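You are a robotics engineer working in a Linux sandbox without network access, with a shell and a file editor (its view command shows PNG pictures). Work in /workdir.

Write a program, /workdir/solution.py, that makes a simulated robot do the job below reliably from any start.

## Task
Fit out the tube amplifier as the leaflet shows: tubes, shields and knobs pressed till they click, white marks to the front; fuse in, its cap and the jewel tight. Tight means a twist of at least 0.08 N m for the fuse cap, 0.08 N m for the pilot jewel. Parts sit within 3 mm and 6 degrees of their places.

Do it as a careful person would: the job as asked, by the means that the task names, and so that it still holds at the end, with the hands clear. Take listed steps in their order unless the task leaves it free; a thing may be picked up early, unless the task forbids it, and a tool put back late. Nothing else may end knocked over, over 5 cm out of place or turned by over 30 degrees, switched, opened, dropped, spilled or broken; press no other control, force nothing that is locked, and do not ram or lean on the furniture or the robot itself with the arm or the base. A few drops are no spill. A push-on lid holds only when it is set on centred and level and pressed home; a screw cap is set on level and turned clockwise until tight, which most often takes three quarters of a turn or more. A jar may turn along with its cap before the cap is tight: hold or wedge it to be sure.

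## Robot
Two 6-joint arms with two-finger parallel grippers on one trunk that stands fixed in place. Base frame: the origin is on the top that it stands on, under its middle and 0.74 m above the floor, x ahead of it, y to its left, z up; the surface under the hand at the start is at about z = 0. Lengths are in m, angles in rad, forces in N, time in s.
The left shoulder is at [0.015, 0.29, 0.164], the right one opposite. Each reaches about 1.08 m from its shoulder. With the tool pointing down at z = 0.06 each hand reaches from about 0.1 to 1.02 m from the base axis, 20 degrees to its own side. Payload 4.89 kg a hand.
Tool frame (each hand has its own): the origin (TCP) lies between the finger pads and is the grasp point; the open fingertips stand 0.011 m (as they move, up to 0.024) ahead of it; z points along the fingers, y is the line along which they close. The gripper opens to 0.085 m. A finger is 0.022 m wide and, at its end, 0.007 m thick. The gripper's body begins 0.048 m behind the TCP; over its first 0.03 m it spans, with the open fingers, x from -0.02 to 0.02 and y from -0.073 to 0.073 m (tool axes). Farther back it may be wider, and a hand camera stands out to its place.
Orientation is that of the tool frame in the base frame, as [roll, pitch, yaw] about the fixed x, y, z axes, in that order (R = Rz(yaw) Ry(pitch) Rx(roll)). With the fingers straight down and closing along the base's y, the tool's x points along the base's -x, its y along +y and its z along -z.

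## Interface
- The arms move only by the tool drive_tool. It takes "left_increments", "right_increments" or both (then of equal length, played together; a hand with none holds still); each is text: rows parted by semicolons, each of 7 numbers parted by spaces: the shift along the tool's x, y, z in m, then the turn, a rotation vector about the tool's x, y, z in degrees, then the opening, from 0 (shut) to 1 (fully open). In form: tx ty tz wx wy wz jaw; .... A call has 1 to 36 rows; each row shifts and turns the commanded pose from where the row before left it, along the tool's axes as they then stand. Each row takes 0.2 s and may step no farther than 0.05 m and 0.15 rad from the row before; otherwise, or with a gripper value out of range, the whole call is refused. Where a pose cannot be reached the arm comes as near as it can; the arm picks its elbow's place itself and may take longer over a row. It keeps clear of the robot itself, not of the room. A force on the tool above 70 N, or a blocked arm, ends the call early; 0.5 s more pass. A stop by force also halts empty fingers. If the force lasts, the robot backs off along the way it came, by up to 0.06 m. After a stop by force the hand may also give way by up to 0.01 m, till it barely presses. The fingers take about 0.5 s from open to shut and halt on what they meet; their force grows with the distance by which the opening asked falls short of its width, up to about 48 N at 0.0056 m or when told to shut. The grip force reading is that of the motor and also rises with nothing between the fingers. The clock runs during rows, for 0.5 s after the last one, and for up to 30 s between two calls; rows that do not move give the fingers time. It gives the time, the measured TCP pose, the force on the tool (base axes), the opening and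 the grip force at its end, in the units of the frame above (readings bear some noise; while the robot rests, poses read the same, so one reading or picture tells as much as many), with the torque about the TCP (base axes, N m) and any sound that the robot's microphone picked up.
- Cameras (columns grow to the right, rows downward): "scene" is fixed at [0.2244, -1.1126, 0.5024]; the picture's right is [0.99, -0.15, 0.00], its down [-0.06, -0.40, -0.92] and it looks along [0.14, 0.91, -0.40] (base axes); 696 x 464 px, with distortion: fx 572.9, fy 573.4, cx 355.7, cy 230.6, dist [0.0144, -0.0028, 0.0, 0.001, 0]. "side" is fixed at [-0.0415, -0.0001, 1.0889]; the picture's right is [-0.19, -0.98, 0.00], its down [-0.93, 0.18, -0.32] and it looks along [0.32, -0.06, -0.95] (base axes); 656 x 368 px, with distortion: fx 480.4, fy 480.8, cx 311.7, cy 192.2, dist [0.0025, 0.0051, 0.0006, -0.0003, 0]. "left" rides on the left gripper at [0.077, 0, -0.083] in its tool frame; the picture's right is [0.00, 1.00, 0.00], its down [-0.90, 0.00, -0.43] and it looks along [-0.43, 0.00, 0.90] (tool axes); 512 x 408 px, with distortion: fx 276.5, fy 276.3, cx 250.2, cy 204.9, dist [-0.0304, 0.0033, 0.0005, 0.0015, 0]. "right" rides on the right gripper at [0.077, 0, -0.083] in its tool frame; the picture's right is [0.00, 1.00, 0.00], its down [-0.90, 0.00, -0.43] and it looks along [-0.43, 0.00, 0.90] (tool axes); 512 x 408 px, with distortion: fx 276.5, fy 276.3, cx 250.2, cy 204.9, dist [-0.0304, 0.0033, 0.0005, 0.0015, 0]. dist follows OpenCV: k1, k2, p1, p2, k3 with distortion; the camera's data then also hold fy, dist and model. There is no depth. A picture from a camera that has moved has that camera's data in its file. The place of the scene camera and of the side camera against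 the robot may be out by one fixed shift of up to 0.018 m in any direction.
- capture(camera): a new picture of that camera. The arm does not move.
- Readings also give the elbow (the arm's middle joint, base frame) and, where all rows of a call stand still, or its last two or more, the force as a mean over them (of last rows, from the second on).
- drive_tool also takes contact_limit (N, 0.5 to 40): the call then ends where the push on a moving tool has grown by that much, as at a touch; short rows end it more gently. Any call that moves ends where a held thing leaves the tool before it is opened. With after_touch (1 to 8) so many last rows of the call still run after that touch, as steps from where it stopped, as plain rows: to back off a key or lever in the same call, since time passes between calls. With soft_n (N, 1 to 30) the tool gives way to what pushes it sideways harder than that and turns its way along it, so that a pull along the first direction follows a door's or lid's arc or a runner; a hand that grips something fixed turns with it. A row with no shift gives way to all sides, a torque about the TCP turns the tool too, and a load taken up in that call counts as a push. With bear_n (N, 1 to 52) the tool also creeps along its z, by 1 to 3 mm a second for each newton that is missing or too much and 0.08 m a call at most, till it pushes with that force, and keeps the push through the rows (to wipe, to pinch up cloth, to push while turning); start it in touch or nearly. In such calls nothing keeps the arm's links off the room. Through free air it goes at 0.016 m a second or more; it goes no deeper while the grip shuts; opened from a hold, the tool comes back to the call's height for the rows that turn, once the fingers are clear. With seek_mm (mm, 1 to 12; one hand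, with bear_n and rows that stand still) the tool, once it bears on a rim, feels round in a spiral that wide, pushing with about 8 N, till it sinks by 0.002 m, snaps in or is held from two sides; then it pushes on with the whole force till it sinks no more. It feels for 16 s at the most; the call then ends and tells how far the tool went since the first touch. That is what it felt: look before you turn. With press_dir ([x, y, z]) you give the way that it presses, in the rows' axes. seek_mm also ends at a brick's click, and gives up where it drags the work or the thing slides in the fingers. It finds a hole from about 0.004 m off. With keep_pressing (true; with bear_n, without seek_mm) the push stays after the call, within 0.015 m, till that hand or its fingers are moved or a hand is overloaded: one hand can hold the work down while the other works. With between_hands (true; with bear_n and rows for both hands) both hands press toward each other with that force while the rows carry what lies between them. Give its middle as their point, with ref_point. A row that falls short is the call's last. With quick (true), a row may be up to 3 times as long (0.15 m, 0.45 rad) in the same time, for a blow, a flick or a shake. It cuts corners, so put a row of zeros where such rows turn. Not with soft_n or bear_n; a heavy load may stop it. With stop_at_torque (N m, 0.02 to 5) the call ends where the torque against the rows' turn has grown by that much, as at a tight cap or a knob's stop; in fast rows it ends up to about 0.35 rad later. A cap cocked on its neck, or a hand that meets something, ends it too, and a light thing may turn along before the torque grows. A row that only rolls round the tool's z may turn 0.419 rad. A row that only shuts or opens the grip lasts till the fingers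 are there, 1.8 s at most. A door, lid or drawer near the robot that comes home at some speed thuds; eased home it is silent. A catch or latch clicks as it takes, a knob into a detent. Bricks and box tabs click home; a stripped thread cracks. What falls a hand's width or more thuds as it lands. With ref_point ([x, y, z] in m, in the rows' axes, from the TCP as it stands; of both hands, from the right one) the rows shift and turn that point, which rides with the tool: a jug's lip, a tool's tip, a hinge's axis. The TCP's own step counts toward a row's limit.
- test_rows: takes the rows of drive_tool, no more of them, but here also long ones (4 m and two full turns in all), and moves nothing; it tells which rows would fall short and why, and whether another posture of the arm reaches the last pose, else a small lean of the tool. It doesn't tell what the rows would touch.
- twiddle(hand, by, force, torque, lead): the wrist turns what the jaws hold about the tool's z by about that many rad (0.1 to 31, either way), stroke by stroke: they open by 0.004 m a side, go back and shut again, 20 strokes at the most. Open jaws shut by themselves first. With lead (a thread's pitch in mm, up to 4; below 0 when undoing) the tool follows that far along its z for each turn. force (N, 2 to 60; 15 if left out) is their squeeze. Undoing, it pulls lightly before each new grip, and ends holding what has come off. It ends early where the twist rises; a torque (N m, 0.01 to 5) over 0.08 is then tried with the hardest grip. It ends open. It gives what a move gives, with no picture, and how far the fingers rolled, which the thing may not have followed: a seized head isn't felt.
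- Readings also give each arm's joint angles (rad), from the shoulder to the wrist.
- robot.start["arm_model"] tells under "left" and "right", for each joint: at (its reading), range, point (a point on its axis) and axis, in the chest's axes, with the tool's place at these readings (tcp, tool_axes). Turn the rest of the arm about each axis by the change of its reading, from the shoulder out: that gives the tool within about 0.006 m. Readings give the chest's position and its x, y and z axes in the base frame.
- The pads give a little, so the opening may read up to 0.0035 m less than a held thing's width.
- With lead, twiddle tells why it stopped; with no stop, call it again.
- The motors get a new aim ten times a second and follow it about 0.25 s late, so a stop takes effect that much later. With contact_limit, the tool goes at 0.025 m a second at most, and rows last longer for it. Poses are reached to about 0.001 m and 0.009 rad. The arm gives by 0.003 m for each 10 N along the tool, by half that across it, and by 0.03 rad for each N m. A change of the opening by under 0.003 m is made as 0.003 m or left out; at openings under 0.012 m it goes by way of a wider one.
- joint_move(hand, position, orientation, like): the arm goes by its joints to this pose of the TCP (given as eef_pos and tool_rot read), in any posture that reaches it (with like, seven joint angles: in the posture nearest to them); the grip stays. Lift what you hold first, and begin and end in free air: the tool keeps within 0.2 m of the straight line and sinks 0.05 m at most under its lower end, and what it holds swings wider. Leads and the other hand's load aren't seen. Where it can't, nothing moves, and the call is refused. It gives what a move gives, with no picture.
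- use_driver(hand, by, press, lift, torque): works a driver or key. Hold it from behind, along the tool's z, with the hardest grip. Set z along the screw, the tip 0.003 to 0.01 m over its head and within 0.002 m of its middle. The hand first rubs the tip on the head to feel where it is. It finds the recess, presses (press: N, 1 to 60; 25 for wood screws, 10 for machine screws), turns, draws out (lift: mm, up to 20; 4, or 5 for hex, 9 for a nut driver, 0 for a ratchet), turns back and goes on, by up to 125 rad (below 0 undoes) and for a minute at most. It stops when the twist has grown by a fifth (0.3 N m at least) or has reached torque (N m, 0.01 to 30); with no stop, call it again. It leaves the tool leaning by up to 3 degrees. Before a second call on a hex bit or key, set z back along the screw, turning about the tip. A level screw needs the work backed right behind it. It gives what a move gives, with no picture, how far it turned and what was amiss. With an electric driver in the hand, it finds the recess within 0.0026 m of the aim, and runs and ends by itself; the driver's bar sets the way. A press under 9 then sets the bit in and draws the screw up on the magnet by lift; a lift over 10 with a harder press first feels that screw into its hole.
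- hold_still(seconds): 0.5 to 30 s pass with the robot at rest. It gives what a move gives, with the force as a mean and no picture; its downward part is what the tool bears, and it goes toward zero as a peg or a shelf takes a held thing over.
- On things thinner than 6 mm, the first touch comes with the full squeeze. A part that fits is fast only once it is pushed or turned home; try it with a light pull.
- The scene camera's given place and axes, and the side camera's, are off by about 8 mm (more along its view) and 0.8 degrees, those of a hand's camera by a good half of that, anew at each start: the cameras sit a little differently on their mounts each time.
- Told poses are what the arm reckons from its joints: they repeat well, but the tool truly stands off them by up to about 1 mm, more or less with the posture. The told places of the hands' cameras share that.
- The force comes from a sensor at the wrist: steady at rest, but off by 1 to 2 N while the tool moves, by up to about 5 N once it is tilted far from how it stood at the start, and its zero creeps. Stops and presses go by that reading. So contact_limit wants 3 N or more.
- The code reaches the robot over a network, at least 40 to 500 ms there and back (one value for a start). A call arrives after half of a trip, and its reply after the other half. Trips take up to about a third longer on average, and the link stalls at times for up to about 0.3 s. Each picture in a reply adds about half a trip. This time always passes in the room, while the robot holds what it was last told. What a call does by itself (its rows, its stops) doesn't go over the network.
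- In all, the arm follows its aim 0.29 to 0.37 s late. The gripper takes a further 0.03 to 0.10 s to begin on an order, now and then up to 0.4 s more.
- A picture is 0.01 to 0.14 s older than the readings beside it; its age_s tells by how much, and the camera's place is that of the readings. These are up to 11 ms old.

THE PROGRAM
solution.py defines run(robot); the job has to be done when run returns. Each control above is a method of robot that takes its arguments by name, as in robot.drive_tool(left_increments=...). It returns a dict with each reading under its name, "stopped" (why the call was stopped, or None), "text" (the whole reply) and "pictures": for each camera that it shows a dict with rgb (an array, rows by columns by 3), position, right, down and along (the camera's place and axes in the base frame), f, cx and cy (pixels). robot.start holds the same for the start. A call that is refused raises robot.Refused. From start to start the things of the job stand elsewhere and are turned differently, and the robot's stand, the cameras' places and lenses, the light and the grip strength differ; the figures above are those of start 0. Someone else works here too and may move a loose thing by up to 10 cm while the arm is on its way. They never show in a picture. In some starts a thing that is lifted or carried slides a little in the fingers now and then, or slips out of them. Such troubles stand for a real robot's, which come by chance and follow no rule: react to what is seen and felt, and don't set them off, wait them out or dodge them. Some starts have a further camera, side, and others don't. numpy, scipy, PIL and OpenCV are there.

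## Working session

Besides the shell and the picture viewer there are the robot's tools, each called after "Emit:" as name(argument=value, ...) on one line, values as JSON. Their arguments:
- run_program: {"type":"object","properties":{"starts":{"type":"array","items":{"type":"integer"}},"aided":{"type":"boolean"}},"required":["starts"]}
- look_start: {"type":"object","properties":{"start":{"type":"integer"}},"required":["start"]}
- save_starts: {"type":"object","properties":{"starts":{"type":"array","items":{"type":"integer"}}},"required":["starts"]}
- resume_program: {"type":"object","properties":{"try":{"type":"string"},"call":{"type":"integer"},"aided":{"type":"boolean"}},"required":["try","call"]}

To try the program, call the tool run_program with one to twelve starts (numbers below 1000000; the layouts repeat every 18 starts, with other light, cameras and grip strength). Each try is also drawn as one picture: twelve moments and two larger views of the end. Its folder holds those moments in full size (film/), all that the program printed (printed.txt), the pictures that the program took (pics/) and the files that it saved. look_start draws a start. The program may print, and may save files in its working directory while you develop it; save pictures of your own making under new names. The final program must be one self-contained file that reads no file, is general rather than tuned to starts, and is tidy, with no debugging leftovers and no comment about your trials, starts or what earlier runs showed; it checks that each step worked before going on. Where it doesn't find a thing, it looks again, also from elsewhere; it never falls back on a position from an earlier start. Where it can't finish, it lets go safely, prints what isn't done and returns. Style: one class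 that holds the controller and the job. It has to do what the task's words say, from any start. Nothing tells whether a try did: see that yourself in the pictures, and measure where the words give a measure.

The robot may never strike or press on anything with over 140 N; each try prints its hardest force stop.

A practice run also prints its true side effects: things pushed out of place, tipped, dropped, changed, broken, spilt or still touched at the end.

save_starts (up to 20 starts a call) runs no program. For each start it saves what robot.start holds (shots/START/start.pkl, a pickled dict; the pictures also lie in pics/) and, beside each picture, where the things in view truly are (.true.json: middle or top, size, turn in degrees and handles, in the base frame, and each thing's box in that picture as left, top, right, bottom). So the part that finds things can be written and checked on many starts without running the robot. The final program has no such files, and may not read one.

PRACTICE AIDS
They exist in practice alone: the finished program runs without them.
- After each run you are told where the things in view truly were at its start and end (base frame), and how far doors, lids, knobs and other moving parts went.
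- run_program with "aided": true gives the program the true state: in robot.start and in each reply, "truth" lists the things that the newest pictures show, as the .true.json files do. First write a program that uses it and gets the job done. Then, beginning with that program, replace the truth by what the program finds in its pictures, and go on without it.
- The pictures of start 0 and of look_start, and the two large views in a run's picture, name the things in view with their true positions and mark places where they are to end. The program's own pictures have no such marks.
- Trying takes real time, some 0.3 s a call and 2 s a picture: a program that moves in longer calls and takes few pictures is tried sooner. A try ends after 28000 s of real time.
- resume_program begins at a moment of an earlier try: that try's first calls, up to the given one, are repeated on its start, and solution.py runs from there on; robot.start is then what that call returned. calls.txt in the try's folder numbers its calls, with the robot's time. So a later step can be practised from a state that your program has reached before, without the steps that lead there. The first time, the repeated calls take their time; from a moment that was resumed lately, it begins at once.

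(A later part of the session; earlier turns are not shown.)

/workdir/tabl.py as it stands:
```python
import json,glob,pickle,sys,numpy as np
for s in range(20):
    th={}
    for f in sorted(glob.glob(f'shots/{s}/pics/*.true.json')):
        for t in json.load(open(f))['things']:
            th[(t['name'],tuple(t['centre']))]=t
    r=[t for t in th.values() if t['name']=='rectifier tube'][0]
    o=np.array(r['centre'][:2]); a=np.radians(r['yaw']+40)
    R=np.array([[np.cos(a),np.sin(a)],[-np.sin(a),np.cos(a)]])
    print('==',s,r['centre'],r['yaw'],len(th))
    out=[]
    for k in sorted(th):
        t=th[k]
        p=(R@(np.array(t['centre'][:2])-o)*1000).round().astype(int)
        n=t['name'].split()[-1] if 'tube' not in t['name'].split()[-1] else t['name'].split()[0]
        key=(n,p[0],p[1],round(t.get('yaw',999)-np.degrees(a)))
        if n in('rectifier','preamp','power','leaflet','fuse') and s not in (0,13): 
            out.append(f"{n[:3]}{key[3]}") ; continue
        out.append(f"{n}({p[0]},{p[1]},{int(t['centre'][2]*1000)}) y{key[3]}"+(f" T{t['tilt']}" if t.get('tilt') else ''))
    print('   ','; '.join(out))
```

View /tmp/m.png

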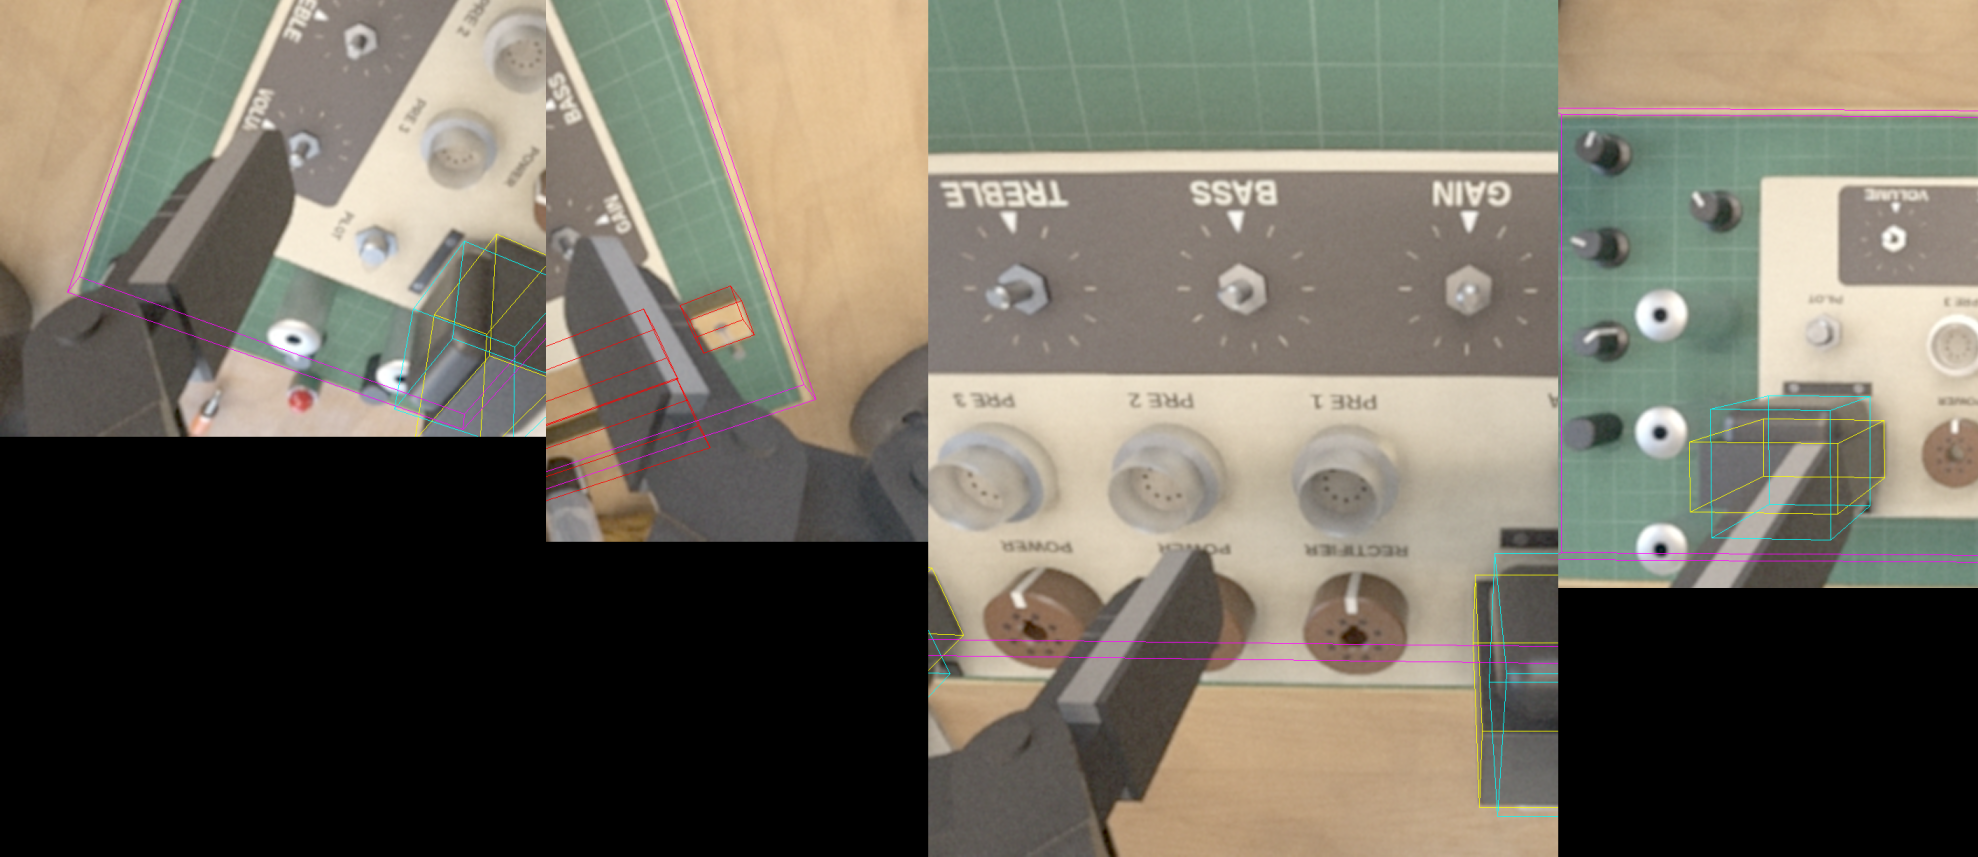

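```bash
cd /workdir; ls; ls dev
```

```text
dev
pics
runs
shots
solution.py
start0
tabl.py
ba.py
base.py
e1.py
e10.py
e11.py
e12.py
e13.py
e2.py
e3.py
e4.py
e5.py
e6.py
e7.py
e8.py
e9.py
lg.sh
meas.py
meas2.py
mont.py
sweep.py
vis.py
```

```bash
cd /workdir; cat dev/base.py; cat dev/vis.py; cat dev/e13.py
```

```text
import numpy as np, cv2, pickle, json
from scipy.spatial.transform import Rotation as Rot
DOWN=np.diag([-1.,1.,-1.])
def rz(d): return Rot.from_euler('z',d,degrees=True).as_matrix()
def ry(d): return Rot.from_euler('y',d,degrees=True).as_matrix()
def rx(d): return Rot.from_euler('x',d,degrees=True).as_matrix()
CAM=np.array([0.077,0,-0.083]); ALONG=np.array([-0.43,0,0.903])
class B:
    def __init__(s,robot):
        s.r=robot; s.last=dict(robot.start); s.jaw={h:min(1,s.last[h+'_opening']/0.085) for h in('left','right')}; s.n=0
    def upd(s,rep):
        s.last.update(rep); return rep
    def pose(s,h):
        return np.array(s.last[h+'_eef_pos']),Rot.from_euler('xyz',s.last[h+'_tool_rot']).as_matrix()
    def rows(s,h,way,step=0.04,turn=0.14):
        p,R=s.pose(h); out=[]
        for q,Q,j in way:
            q=p if q is None else np.array(q,float); Q=R if Q is None else Q
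            if j is not None: s.jaw[h]=j
            w=Rot.from_matrix(R.T@Q).as_rotvec()
            n=max(1,int(np.ceil(max(np.linalg.norm(q-p)/step,np.linalg.norm(w)/turn))))
            d=(q-p)/n; dR=Rot.from_rotvec(w/n).as_matrix()
            for i in range(n):
                out.append([*(R.T@d),*np.degrees(w/n),s.jaw[h]]); R=R@dR
            p=q
        return out
    def txt(s,rows): return '; '.join(' '.join(f'{v:.5f}' for v in r) for r in rows)
    def drive(s,h,rows,**k):
        for i in range(0,len(rows),36):
            rep=s.upd(s.r.drive_tool(**{h+'_increments':s.txt(rows[i:i+36])},**k))
            if rep['stopped']: break
        return rep
    def go(s,h,p=None,R=None,jaw=None,step=0.04,**k):
        return s.drive(h,s.rows(h,[(p,R,jaw)],step),**k)
    def still(s,h,n=1,jaw=None,**k):
        if jaw is not None: s.jaw[h]=jaw
        return s.drive(h,[[0,0,0,0,0,0,s.jaw[h]]]*n,**k)
    def cap(s,c,name=None):
        rep=s.upd(s.r.capture(camera=c)); pic=rep['pictures'][c]
        if name:
            pic=dict(pic); pic['read']={k:v for k,v in s.last.items() if k not in('pictures','arm_model')}
            pickle.dump(pic,open(name+'.pkl','wb')); cv2.imwrite(name+'.png',pic['rgb'][...,::-1])
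        return pic
    def aim(s,h,t,dist,R,name=None):
        p=np.array(t)-R@(CAM+ALONG*dist)
        s.go(h,p,R); q,Q=s.pose(h)
        print(name,'err',((q-p)*1000).round(1),np.degrees(Rot.from_matrix(Q@R.T).as_rotvec()).round(2),s.last[h+'_joint angles'])
        return s.cap(h,name)
    def say(s,h,tag=''):
        L=s.last; extra=[l[:70] for l in L['text'].split('\n') if not l.startswith(('left_','right_','chest','time_s','left joints','right joints'))]
        print(tag,'t',L['time_s'],L[h+'_eef_pos'],L[h+'_tool_rot'],'F',L[h+'_contact_force'],'T',L[h+'_wrist_torque'],'open',L[h+'_opening'],L[h+'_gripper_force'],extra)
import builtins
def print(*a):
    with open('log.txt','a') as f: builtins.print(*a,file=f)
def truth(b,name,near=None,cam='side'):
    if cam: b.cap(cam)
    ts=[t for t in b.last['truth'] if t['name']==name]
    if near is not None: ts.sort(key=lambda t:np.linalg.norm(np.array(t['centre'][:2])-near[:2]))
    return ts
def err(b,h,p,R):
    q,Q=b.pose(h); return ((q-p)*1000).round(1).tolist(),np.degrees(Rot.from_matrix(Q@R.T).as_rotvec()).round(2).tolist()
import numpy as np, cv2, pickle
from scipy.spatial.transform import Rotation as Rot
from scipy.optimize import least_squares
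class V:
    def __init__(s,pic,d=np.zeros(6)):
        if isinstance(pic,str): pic=pickle.load(open(pic,'rb'))
        s.pic=pic; s.rgb=pic['rgb']; s.p0=np.array(pic['position'],float)
        s.R0=Rot.from_matrix(np.array([pic['right'],pic['down'],pic['along']]).T).as_matrix(); s.set(d)
    def set(s,d):
        s.p=s.p0+s.R0@d[:3]; s.R=s.R0@Rot.from_rotvec(d[3:6]).as_matrix(); s.fs=1+(d[6] if len(d)>6 else 0); return s
    def proj(s,P):
        c=(np.asarray(P)-s.p)@s.R; z=np.maximum(c[...,2],1e-3); x=c[...,0]/z; y=c[...,1]/z
        k1,k2,p1,p2,k3=s.pic['dist']; r=np.minimum(x*x+y*y,3); g=1+k1*r+k2*r*r
        return np.stack([s.fs*s.pic['f']*(x*g+2*p1*x*y+p2*(r+2*x*x))+s.pic['cx'],s.fs*s.pic['fy']*(y*g+p1*(r+2*y*y)+2*p2*x*y)+s.pic['cy']],-1)
    def ray(s,uv):
        K=np.array([[s.fs*s.pic['f'],0,s.pic['cx']],[0,s.fs*s.pic['fy'],s.pic['cy']],[0,0,1]])
        n=cv2.undistortPoints(np.array(uv,float).reshape(-1,1,2),K,np.array(s.pic['dist'],float)).reshape(-1,2)
        d=np.c_[n,np.ones(len(n))]@s.R.T; return d/np.linalg.norm(d,axis=1)[:,None]
    def onz(s,uv,z):
        d=s.ray(uv); return s.p+d*((z-s.p[2])/d[:,2])[:,None]
    def grid(s,c,hx,hy,res,z):
        xs=c[0]+hx-np.arange(round(2*hx/res)+1)*res; ys=c[1]+hy-np.arange(round(2*hy/res)+1)*res
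        X,Y=np.meshgrid(xs,ys,indexing='ij'); return np.stack([X,Y,X*0+z],-1)
    def top(s,c,hx,hy,res,z):
        uv=s.proj(s.grid(c,hx,hy,res,z)).astype(np.float32)
        return cv2.remap(s.rgb,uv[...,0],uv[...,1],cv2.INTER_CUBIC)
def truth(b,name,near=None,cam='side'):
    if cam: b.cap(cam)
    ts=[t for t in b.last['truth'] if t['name']==name]
    if near is not None: ts.sort(key=lambda t:np.linalg.norm(np.array(t['centre'][:2])-near[:2]))
    return ts
def run(robot):
    b=B(robot); T0=robot.start['truth']
    o=np.array([t for t in T0 if t['name']=='rectifier tube'][0]['centre'])*[1,1,0]
    A=o+[0.05,-0.305,0]; Z=0.24
    def park(h):
        sg=1 if h=='left' else -1; p,R=b.pose(h); b.drive(h,b.rows(h,[([p[0],p[1],0.38],None,1),([0.45,sg*0.62,0.38],DOWN,1)]))
    park('left'); park('right')
    def over(c,z,R,jaw=None):
        p,_=b.pose(h); b.drive(h,b.rows(h,[([p[0],p[1],Z],None,None),([c[0],c[1],Z],R,jaw),([c[0],c[1],z],R,None)]))
    def pick(name,c,zg,w):
        t=truth(b,name,c,'side')[0]; c=t['centre']; R=rz(t['yaw']+90)@DOWN; over(c,zg+0.05,R,(w+0.016)/0.085)
        b.go(h,[c[0],c[1],zg],R,step=0.01); b.still(h,1,0); b.say(h,name+' grip'); b.go(h,[c[0],c[1],zg+0.03],R,step=0.01)
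    def show(name,s):
        t=truth(b,name,s,h)[0]; print('   ',t['centre'],t['yaw'],t['tilt'],t['foot_top_z'])
    def put(name,s,zh,zin,e,w,tag):
        R=rz(e)@DOWN; over(s,zh,R); b.cap(h,'hover'+tag); b.go(h,[s[0],s[1],zh-0.05],R,step=0.003,contact_limit=4); b.say(h,' touch')
        if b.pose(h)[0][2]>zin+0.003: b.still(h,2,bear_n=8,seek_mm=3); b.say(h,' seek'); show(name,s)
        if b.pose(h)[0][2]>zin+0.003:
            for k in range(int(abs(e)/4)+1):
                b.drive(h,[[0,0,0,0,0,np.sign(e)*1.0,0]]*4,bear_n=6); b.say(h,' twist')
                if b.pose(h)[0][2]<zin+0.003: break
            show(name,s)
        r=b.still(h,10,bear_n=27); b.say(h,' bear'); show(name,s)
        b.still(h,2,(w+0.008)/0.085); q,R=b.pose(h); b.go(h,q+[0,0,0.07],R); show(name,s); b.cap(h,'done'+tag)
    h='left'
    for k,(name,zg,e) in enumerate((('rectifier tube',0.08,7),('power tube',0.095,-14),('power tube',0.095,22))):
        print(name,e); pick(name,o+[0.065*k,0,0],zg,0.03); put(name,A+[0.056,0.056-0.056*k,0],zg+0.085,zg+0.054,e,0.03,'t%d'%k)
    park('left'); h='right'
    for k,(c,e) in enumerate((([0.05,-0.605,0],8),([-0.011,-0.605,0],-16),([-0.035,-0.53,0],40))):
        name='amplifier knob'; print(name,e); pick(name,o+c,0.041,0.028); put(name,A+[-0.06,0.093-0.062*k,0],0.125,0.099,e,0.021,'k%d'%k)
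    s=A+[-0.06,0.093,0]; over(s,0.12,DOWN,0.4); b.go(h,[s[0],s[1],0.098],DOWN,step=0.01); b.still(h,1,0); b.say(h,'regrip')
    for k in range(3): b.drive(h,[[0,0,0,0,0,2,0]]*2,stop_at_torque=0.1); b.say(h,' turn'); show('amplifier knob',s)
    b.still(h,2,0.4); b.go(h,[s[0],s[1],0.17],DOWN); show('amplifier knob',s)
```

View /workdir/start0/pics/000_side.png

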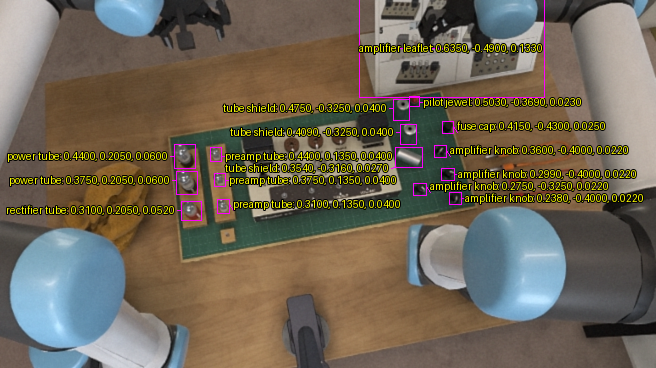

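View /workdir/start0/pics/000_scene.png

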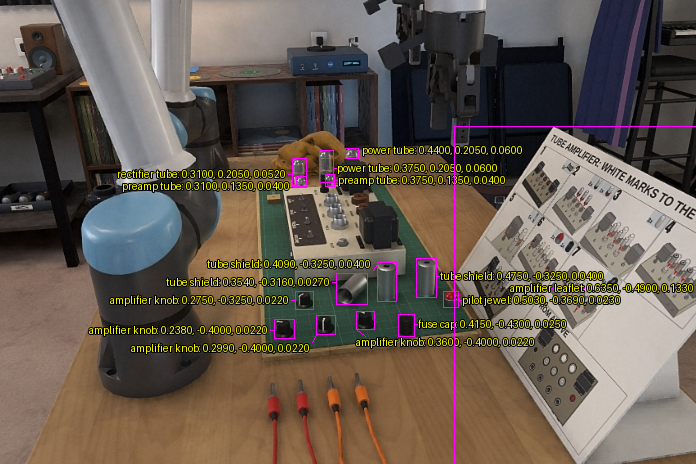

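```bash
cd /workdir; python tabl.py 2>&1 | head -70; cat dev/mont.py; ls runs; ls runs/004_start7 runs/004_start7/pics | head -80
```

```text
== 0 [0.31, 0.205, 0.052] -40.0 16
    knob(-72,-605,22) y-110; knob(-35,-530,22) y-55; knob(-11,-605,22) y-20; knob(50,-605,22) y-140; leaflet(325,-695,133) y-90; cap(105,-635,25) y-93; jewel(193,-574,23) y-120; power(65,0,60) y-65; power(130,0,60) y-150; preamp(0,-70,40) y-90; preamp(65,-70,40) y-90; preamp(130,-70,40) y-90; rectifier(0,0,52) y-40; shield(44,-521,27) y53 T90; shield(99,-530,40) y-90; shield(165,-530,40) y-90
== 1 [0.26, 0.305, 0.052] -40.0 16
    knob(-72,-605,22) y-110; knob(-36,-548,22) y-95; knob(-11,-605,22) y-20; knob(65,-596,22) y-146; cap(193,-676,10) y4 T89; fus-90; jewel(114,-651,23) y-43; pow-65; pow-150; pre-90; pre-90; pre-90; rec-40; shield(33,-530,40) y-90; shield(99,-530,40) y-90; shield(162,-545,27) y-42 T90
== 2 [0.26, 0.255, 0.052] -40.0 16
    knob(-72,-605,22) y-110; knob(-35,-530,22) y-55; knob(-11,-605,22) y-20; knob(64,-623,22) y-68; lea-90; cap(150,-635,25) y-124; jewel(197,-599,23) y-69; pow-65; pow-150; pre-90; pre-90; pre-90; rec-40; shield(33,-530,40) y-90; shield(99,-530,40) y-90; shield(164,-547,27) y104 T90
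== 3 [0.26, 0.305, 0.052] -40.0 16
    knob(-72,-605,22) y-110; knob(-42,-546,22) y81; knob(-11,-605,22) y-20; knob(44,-623,22) y-37; cap(88,-677,10) y176 T89; fus-90; jewel(184,-600,23) y40; pow-65; pow-150; pre-90; pre-90; pre-90; rec-40; shield(33,-530,40) y-90; shield(99,-530,40) y-90; shield(165,-530,40) y-90
== 4 [0.31, 0.255, 0.052] -40.0 16
    knob(-72,-605,22) y-110; knob(-35,-530,22) y-55; knob(-11,-605,22) y-20; knob(50,-605,22) y-140; lea-90; cap(194,-644,25) y-123; jewel(70,-649,23) y-1; pow-65; pow-150; pre-90; pre-90; pre-90; rec-40; shield(33,-530,40) y-90; shield(99,-530,40) y-90; shield(165,-530,40) y-90
== 5 [0.26, 0.305, 0.052] -40.0 16
    knob(-72,-605,22) y-110; knob(-48,-516,22) y-52; knob(-11,-605,22) y-20; knob(50,-605,22) y-140; lea-90; cap(183,-653,25) y88; jewel(109,-587,23) y-64; pow-65; pow-150; pre-90; pre-90; pre-90; rec-40; shield(33,-530,40) y-90; shield(99,-530,40) y-90; shield(165,-530,40) y-90
== 6 [0.26, 0.355, 0.052] -40.0 16
    knob(-72,-618,22) y-64; knob(-35,-530,22) y-55; knob(-11,-605,22) y-20; knob(50,-605,22) y-140; lea-90; cap(92,-580,25) y-91; jewel(148,-689,11) y180 T165; pow-65; pow-150; pre-90; pre-90; pre-90; rec-40; shield(52,-537,27) y0 T90; shield(99,-530,40) y-90; shield(165,-530,40) y-90
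== 7 [0.26, 0.305, 0.052] -40.0 16
    knob(-72,-605,22) y-110; knob(-35,-530,22) y-55; knob(-11,-605,22) y-20; knob(50,-605,22) y-140; lea-89; cap(107,-605,25) y-90; jewel(69,-653,23) y-111; pow-65; pow-150; pre-90; pre-90; pre-90; rec-40; shield(33,-530,40) y-90; shield(99,-530,40) y-90; shield(165,-530,40) y-90
== 8 [0.31, 0.255, 0.052] -40.0 16
    knob(-74,-617,22) y-38; knob(-43,-511,22) y29; knob(-11,-605,22) y-20; knob(50,-605,22) y-140; lea-90; cap(53,-650,25) y18; jewel(93,-714,10) y3 T90; pow-65; pow-150; pre-90; pre-90; pre-90; rec-40; shield(33,-530,40) y-90; shield(99,-530,40) y-90; shield(165,-530,40) y-90
== 9 [0.26, 0.305, 0.052] -40.0 16
    knob(-72,-605,22) y-110; knob(-35,-530,22) y-55; knob(-11,-605,22) y-20; knob(50,-605,22) y-140; lea-90; cap(154,-570,25) y-179; jewel(117,-699,11) y31 T165; pow-65; pow-150; pre-90; pre-90; pre-90; rec-40; shield(41,-537,27) y-42 T90; shield(99,-530,40) y-90; shield(165,-530,40) y-90
== 10 [0.26, 0.355, 0.052] -40.0 16
    knob(-72,-605,22) y-110; knob(-50,-521,22) y95; knob(-11,-605,22) y-20; knob(66,-596,22) y68; lea-90; cap(162,-680,10) y-4 T89; jewel(154,-583,23) y-72; pow-65; pow-150; pre-90; pre-90; pre-90; rec-40; shield(33,-530,40) y-90; shield(99,-530,40) y-90; shield(165,-530,40) y-90
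== 11 [0.26, 0.305, 0.052] -40.0 16
    knob(-72,-605,22) y-110; knob(-20,-525,22) y13; knob(-11,-605,22) y-20; knob(50,-605,22) y-140; lea-90; cap(193,-643,25) y100; jewel(138,-720,10) y-5 T90; pow-65; pow-150; pre-90; pre-90; pre-90; rec-40; shield(33,-530,40) y-90; shield(99,-530,40) y-90; shield(165,-530,40) y-90
== 12 [0.31, 0.405, 0.052] -40.0 16
    knob(-72,-605,22) y-110; knob(-35,-530,22) y-55; knob(-11,-605,22) y-20; knob(64,-596,22) y-111; cap(202,-638,25) y124; fus-90; jewel(130,-711,10) y168 T90; pow-65; pow-150; pre-90; pre-90; pre-90; rec-40; shield(33,-530,40) y-90; shield(99,-530,40) y-90; shield(182,-549,27) y73 T90
== 13 [0.26, 0.205, 0.052] -40.0 16
    knob(-72,-605,22) y-110; knob(-16,-544,22) y-59; knob(-11,-605,22) y-20; knob(50,-605,22) y-140; cap(72,-684,10) y174 T90; jewel(205,-589,23) y93; power(65,0,60) y-65; power(130,0,60) y-150; preamp(0,-70,40) y-90; preamp(65,-70,40) y-90; preamp(130,-70,40) y-90; rectifier(0,0,52) y-40; lead(-75,-855,3) y999; shield(33,-530,40) y-90; shield(110,-547,27) y-66 T90; shield(165,-530,40) y-90
== 14 [0.26, 0.305, 0.052] -40.0 16
    knob(-72,-605,22) y-110; knob(-35,-530,22) y-55; knob(-11,-605,22) y-20; knob(50,-605,22) y-140; lea-90; cap(107,-605,25) y-90; jewel(121,-649,23) y37; pow-65; pow-150; pre-90; pre-90; pre-90; rec-40; shield(27,-543,27) y-85 T90; shield(99,-530,40) y-90; shield(165,-530,40) y-90
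== 15 [0.31, 0.405, 0.052] -40.0 16
    knob(-72,-605,22) y-110; knob(-35,-530,22) y-55; knob(-11,-605,22) y-20; knob(50,-605,22) y-140; lea-90; cap(127,-633,25) y-67; jewel(78,-701,10) y80 T90; pow-65; pow-150; pre-90; pre-90; pre-90; rec-40; shield(19,-541,27) y89 T90; shield(102,-543,27) y-86 T90; shield(165,-530,40) y-90
== 16 [0.31, 0.355, 0.052] -40.0 16
    knob(-72,-605,22) y-110; knob(-52,-540,22) y175; knob(-11,-605,22) y-20; knob(50,-605,22) y-140; cap(107,-631,25) y114; fus-90; jewel(140,-573,23) y177; pow-65; pow-150; pre-90; pre-90; pre-90; rec-40; shield(33,-530,40) y-90; shield(99,-530,40) y-90; shield(165,-530,40) y-90
== 17 [0.31, 0.255, 0.052] -40.0 16
    knob(-72,-605,22) y-110; knob(-35,-530,22) y-55; knob(-11,-605,22) y-20; knob(50,-605,22) y-140; cap(184,-585,25) y65; fus-90; jewel(56,-652,23) y161; pow-65; pow-150; pre-90; pre-90; pre-90; rec-40; shield(33,-530,40) y-90; shield(99,-530,40) y-90; shield(165,-530,40) y-90
== 18 [0.31, 0.205, 0.052] -40.0 16
    knob(-72,-605,22) y-110; knob(-35,-530,22) y-55; knob(-11,-605,22) y-20; knob(50,-605,22) y-140; lea-90; cap(105,-635,25) y-93; jewel(193,-574,23) y-120; pow-65; pow-150; pre-90; pre-90; pre-90; rec-40; shield(44,-521,27) y53 T90; shield(99,-530,40) y-90; shield(165,-530,40) y-90
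== 19 [0.26, 0.305, 0.052] -40.0 16
    knob(-72,-605,22) y-110; knob(-36,-548,22) y-95; knob(-11,-605,22) y-20; knob(65,-596,22) y-146; cap(193,-676,10) y4 T89; fus-90; jewel(114,-651,23) y-44; pow-65; pow-150; pre-90; pre-90; pre-90; rec-40; shield(33,-530,40) y-90; shield(99,-530,40) y-90; shield(162,-545,27) y-42 T90
import sys,cv2,numpy as np
out,cols,scale=sys.argv[1],int(sys.argv[2]),float(sys.argv[3]); ims=[]
for f in sys.argv[4:]:
    crop=None
    if '@' in f: f,c=f.split('@'); crop=[int(v) for v in c.split(',')]
    im=cv2.imread(f)
    if crop: im=im[crop[1]:crop[3],crop[0]:crop[2]]
    if scale<0: im=im[::-1,::-1]
    im=cv2.resize(im,None,fx=abs(scale),fy=abs(scale),interpolation=cv2.INTER_CUBIC)
    cv2.putText(im,f.split('/')[-1][:-4],(3,12),0,0.45,(0,255,255),1); ims.append(im)
H=max(i.shape[0] for i in ims);W=max(i.shape[1] for i in ims)
ims=[cv2.copyMakeBorder(i,0,H-i.shape[0],0,W-i.shape[1],0) for i in ims]
while len(ims)%cols: ims.append(ims[0]*0)
cv2.imwrite(out,np.vstack([np.hstack(ims[i:i+cols]) for i in range(0,len(ims),cols)]))
003_start0
004_start7
005_start7
006_start7
007_start7
008_start7
009_start7
010_start7
011_start7
012_start16
013_start16
014_start16
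014_start7
015_start16
015_start7
016_start1
016_start10
016_start11
016_start2
016_start25
016_start26
016_start3
016_start4
016_start5
016_start8
017_start10
018_start11
018_start26
018_start27
018_start30
018_start32
018_start33
018_start4
018_start5
019_start33
runs/004_start7:
calls.txt
film.png
hand_front.pkl
hand_front.png
hand_front0.pkl
hand_front0.png
hand_front40.pkl
hand_front40.png
hand_side.pkl
hand_side.png
left0.pkl
left0.png
left1.pkl
left1.png
left10.pkl
left10.png
left11.pkl
left11.png
left2.pkl
left2.png
left3.pkl
left3.png
left4.pkl
left4.png
left5.pkl
left5.png
left6.pkl
left6.png
left7.pkl
left7.png
left8.pkl
left8.png
left9.pkl
left9.png
mount.pkl
printed.txt
right0.pkl
right0.png
right1.pkl
right1.png
right10.pkl
right10.png
right11.pkl
right11.png
right2.pkl
right2.png
right3.pkl
right3.png
right4.pkl
right4.png
right5.pkl
right5.png
right6.pkl
right6.png
right7.pkl
right7.png
right8.pkl
right8.png
right9.pkl
right9.png
shut.pkl
shut.png
solution.pyls: cannot access 'runs/004_start7/pics': No such file or directory
```

```bash
cd /workdir; python dev/mont.py /tmp/m.png 3 -1 runs/004_start7/right{0,1,2,3,4,5}.png runs/004_start7/left{0,1,2}.png; cat dev/e2.py | head -40; cat dev/ba.py
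```

```text
def run(robot):
    b=B(robot)
    o=np.array([t for t in robot.start['truth'] if t['name']=='rectifier tube'][0]['centre'])*[1,1,0]
    A=o+[0.04,-0.3,0.06]
    for h,sg in(('left',1),('right',-1)):
        p,R=b.pose(h); b.go(h,[p[0],p[1],0.38],DOWN)
        b.go(h,[0.40,sg*0.55,0.38],DOWN)
    for h,sg in(('left',1),('right',-1)):
        k=0
        for yaw,tilt,d,dy in((0,25,0.33,0),(0,0,0.24,0),(60,0,0.24,0),(110,0,0.24,0),(60,25,0.24,0),(-60,25,0.24,0),(-110,0,0.24,0),(-60,0,0.24,0),(0,-15,0.22,0),(0,0,0.19,0.08),(0,0,0.19,-0.08),(0,25,0.19,0)):
            b.aim(h,A+[0,dy,0],d,rz(yaw)@ry(tilt)@DOWN,f'{h}{k}'); k+=1
        b.go(h,[0.40,sg*0.55,0.38],DOWN)
    b.go('right',[0.45,-0.15,0.25],DOWN)
    p,R=b.pose('right')
    b.aim('left',p+[-0.02,0,0.08],0.3,rz(-90)@ry(-64.6)@DOWN,'hand_side')
    b.go('right',None,rz(90)@DOWN); b.cap('left','hand_front')
    b.still('right',1,0.4); b.cap('left','hand_front40')
    b.still('right',1,0.0); b.cap('left','hand_front0');b.cap('right','shut'); b.say('right')
    print(robot.test_rows(right_increments='0 0 0.1 0 0 0 0; 0.9 0 0 0 0 0 0'))
    print(robot.test_rows(right_increments='0 0 0.1 0 0 0 0'))
    print(robot.test_rows(right_increments='-0.3 0 0 0 0 0 0'))
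from vis import *
import sys
run=sys.argv[1]; A=np.array([float(sys.argv[2]),float(sys.argv[3])])
out={}
for h in('left','right'):
    vs=[V(f'{run}/{h}{k}.pkl') for k in range(12)]
    d=np.zeros(6); z=0.062; res=0.0005
    for it,srch in enumerate((30,8,4)):
        tops=[cv2.GaussianBlur(cv2.cvtColor(v.set(d).top(A,0.13,0.2,res,z),cv2.COLOR_RGB2GRAY).astype(np.float32),(0,0),1.0) for v in vs]
        G=vs[0].grid(A,0.13,0.2,res,z)
        if it==2: cv2.imwrite(f'/workdir/pics/top_{h}.png',vs[1].top(A,0.11,0.19,0.00025,z)[...,::-1])
        pts=[(-0.086,y) for y in(-0.096,-0.032,0.032,0.096)]+[(-0.028,y) for y in(-0.135,-0.058,0,0.058,0.135)]+[(-0.088,0.125),(-0.088,-0.125),(-0.09,0.167),(-0.09,-0.167),(-0.04,0.124),(-0.04,-0.124)]
        obs=[];r=18
        for j,(x,y) in enumerate(pts):
            i0,j0=round((0.13-x)/res),round((0.2-y)/res)
            T=tops[1][i0-r:i0+r+1,j0-r-6:j0+r+7]
            for k,t in enumerate(tops):
                W=t[i0-r-srch:i0+r+srch+1,j0-r-6-srch:j0+r+7+srch]
                m=cv2.matchTemplate(W,T,cv2.TM_CCOEFF_NORMED); a,b=np.unravel_index(m.argmax(),m.shape)
                if m.max()<0.85 or min(a,b)==0 or max(a,b)==2*srch: continue
                da=0.5*(m[a-1,b]-m[a+1,b])/(m[a-1,b]-2*m[a,b]+m[a+1,b]); db=0.5*(m[a,b-1]-m[a,b+1])/(m[a,b-1]-2*m[a,b]+m[a,b+1])
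                P=G[i0,j0]-[(a+da-srch)*res,(b+db-srch)*res,0]
                obs.append((j,k,*vs[k].proj(P)))
        obs=np.array(obs); J=obs[:,0].astype(int);K=obs[:,1].astype(int)
        def f(x,use,nf=6):
            P=np.c_[x[8:].reshape(-1,2),np.full(len(pts),x[7])]
            return np.concatenate([(vs[k].set(x[:nf]).proj(P[J[K==k]])-obs[K==k,2:]).ravel() for k in use])
        x0=np.r_[d,0,z,(np.array(pts)+A).ravel()]
        s=least_squares(f,x0,args=(range(12),),loss='soft_l1',f_scale=0.5,x_scale=0.001); d=s.x[:6]; z=s.x[7]
        print(h,it,len(obs),'rms',np.sqrt(np.mean(s.fun**2)).round(3),(d[:3]*1000).round(2),np.degrees(d[3:]).round(3),'z',round(z*1000,2))
    print(' per view',[f(s.x,[k]).reshape(-1,2).mean(0).round(2).tolist() for k in range(12)])
    for use,nf in((range(12),7),([1,3,6,0],6),([1,3,6,11,8],6),([1,2,7,0,8],6),([1,4,5,8],6)):
        s=least_squares(f,x0,args=(use,nf),loss='soft_l1',f_scale=0.5,x_scale=0.001)
        print('  ',list(use),np.sqrt(np.mean(s.fun**2)).round(3),(s.x[:3]*1000).round(2),np.degrees(s.x[3:6]).round(3),s.x[6].round(4),'z',round(s.x[7]*1000,2))
    out[h]=d
pickle.dump(out,open(f'{run}/mount.pkl','wb'))
```

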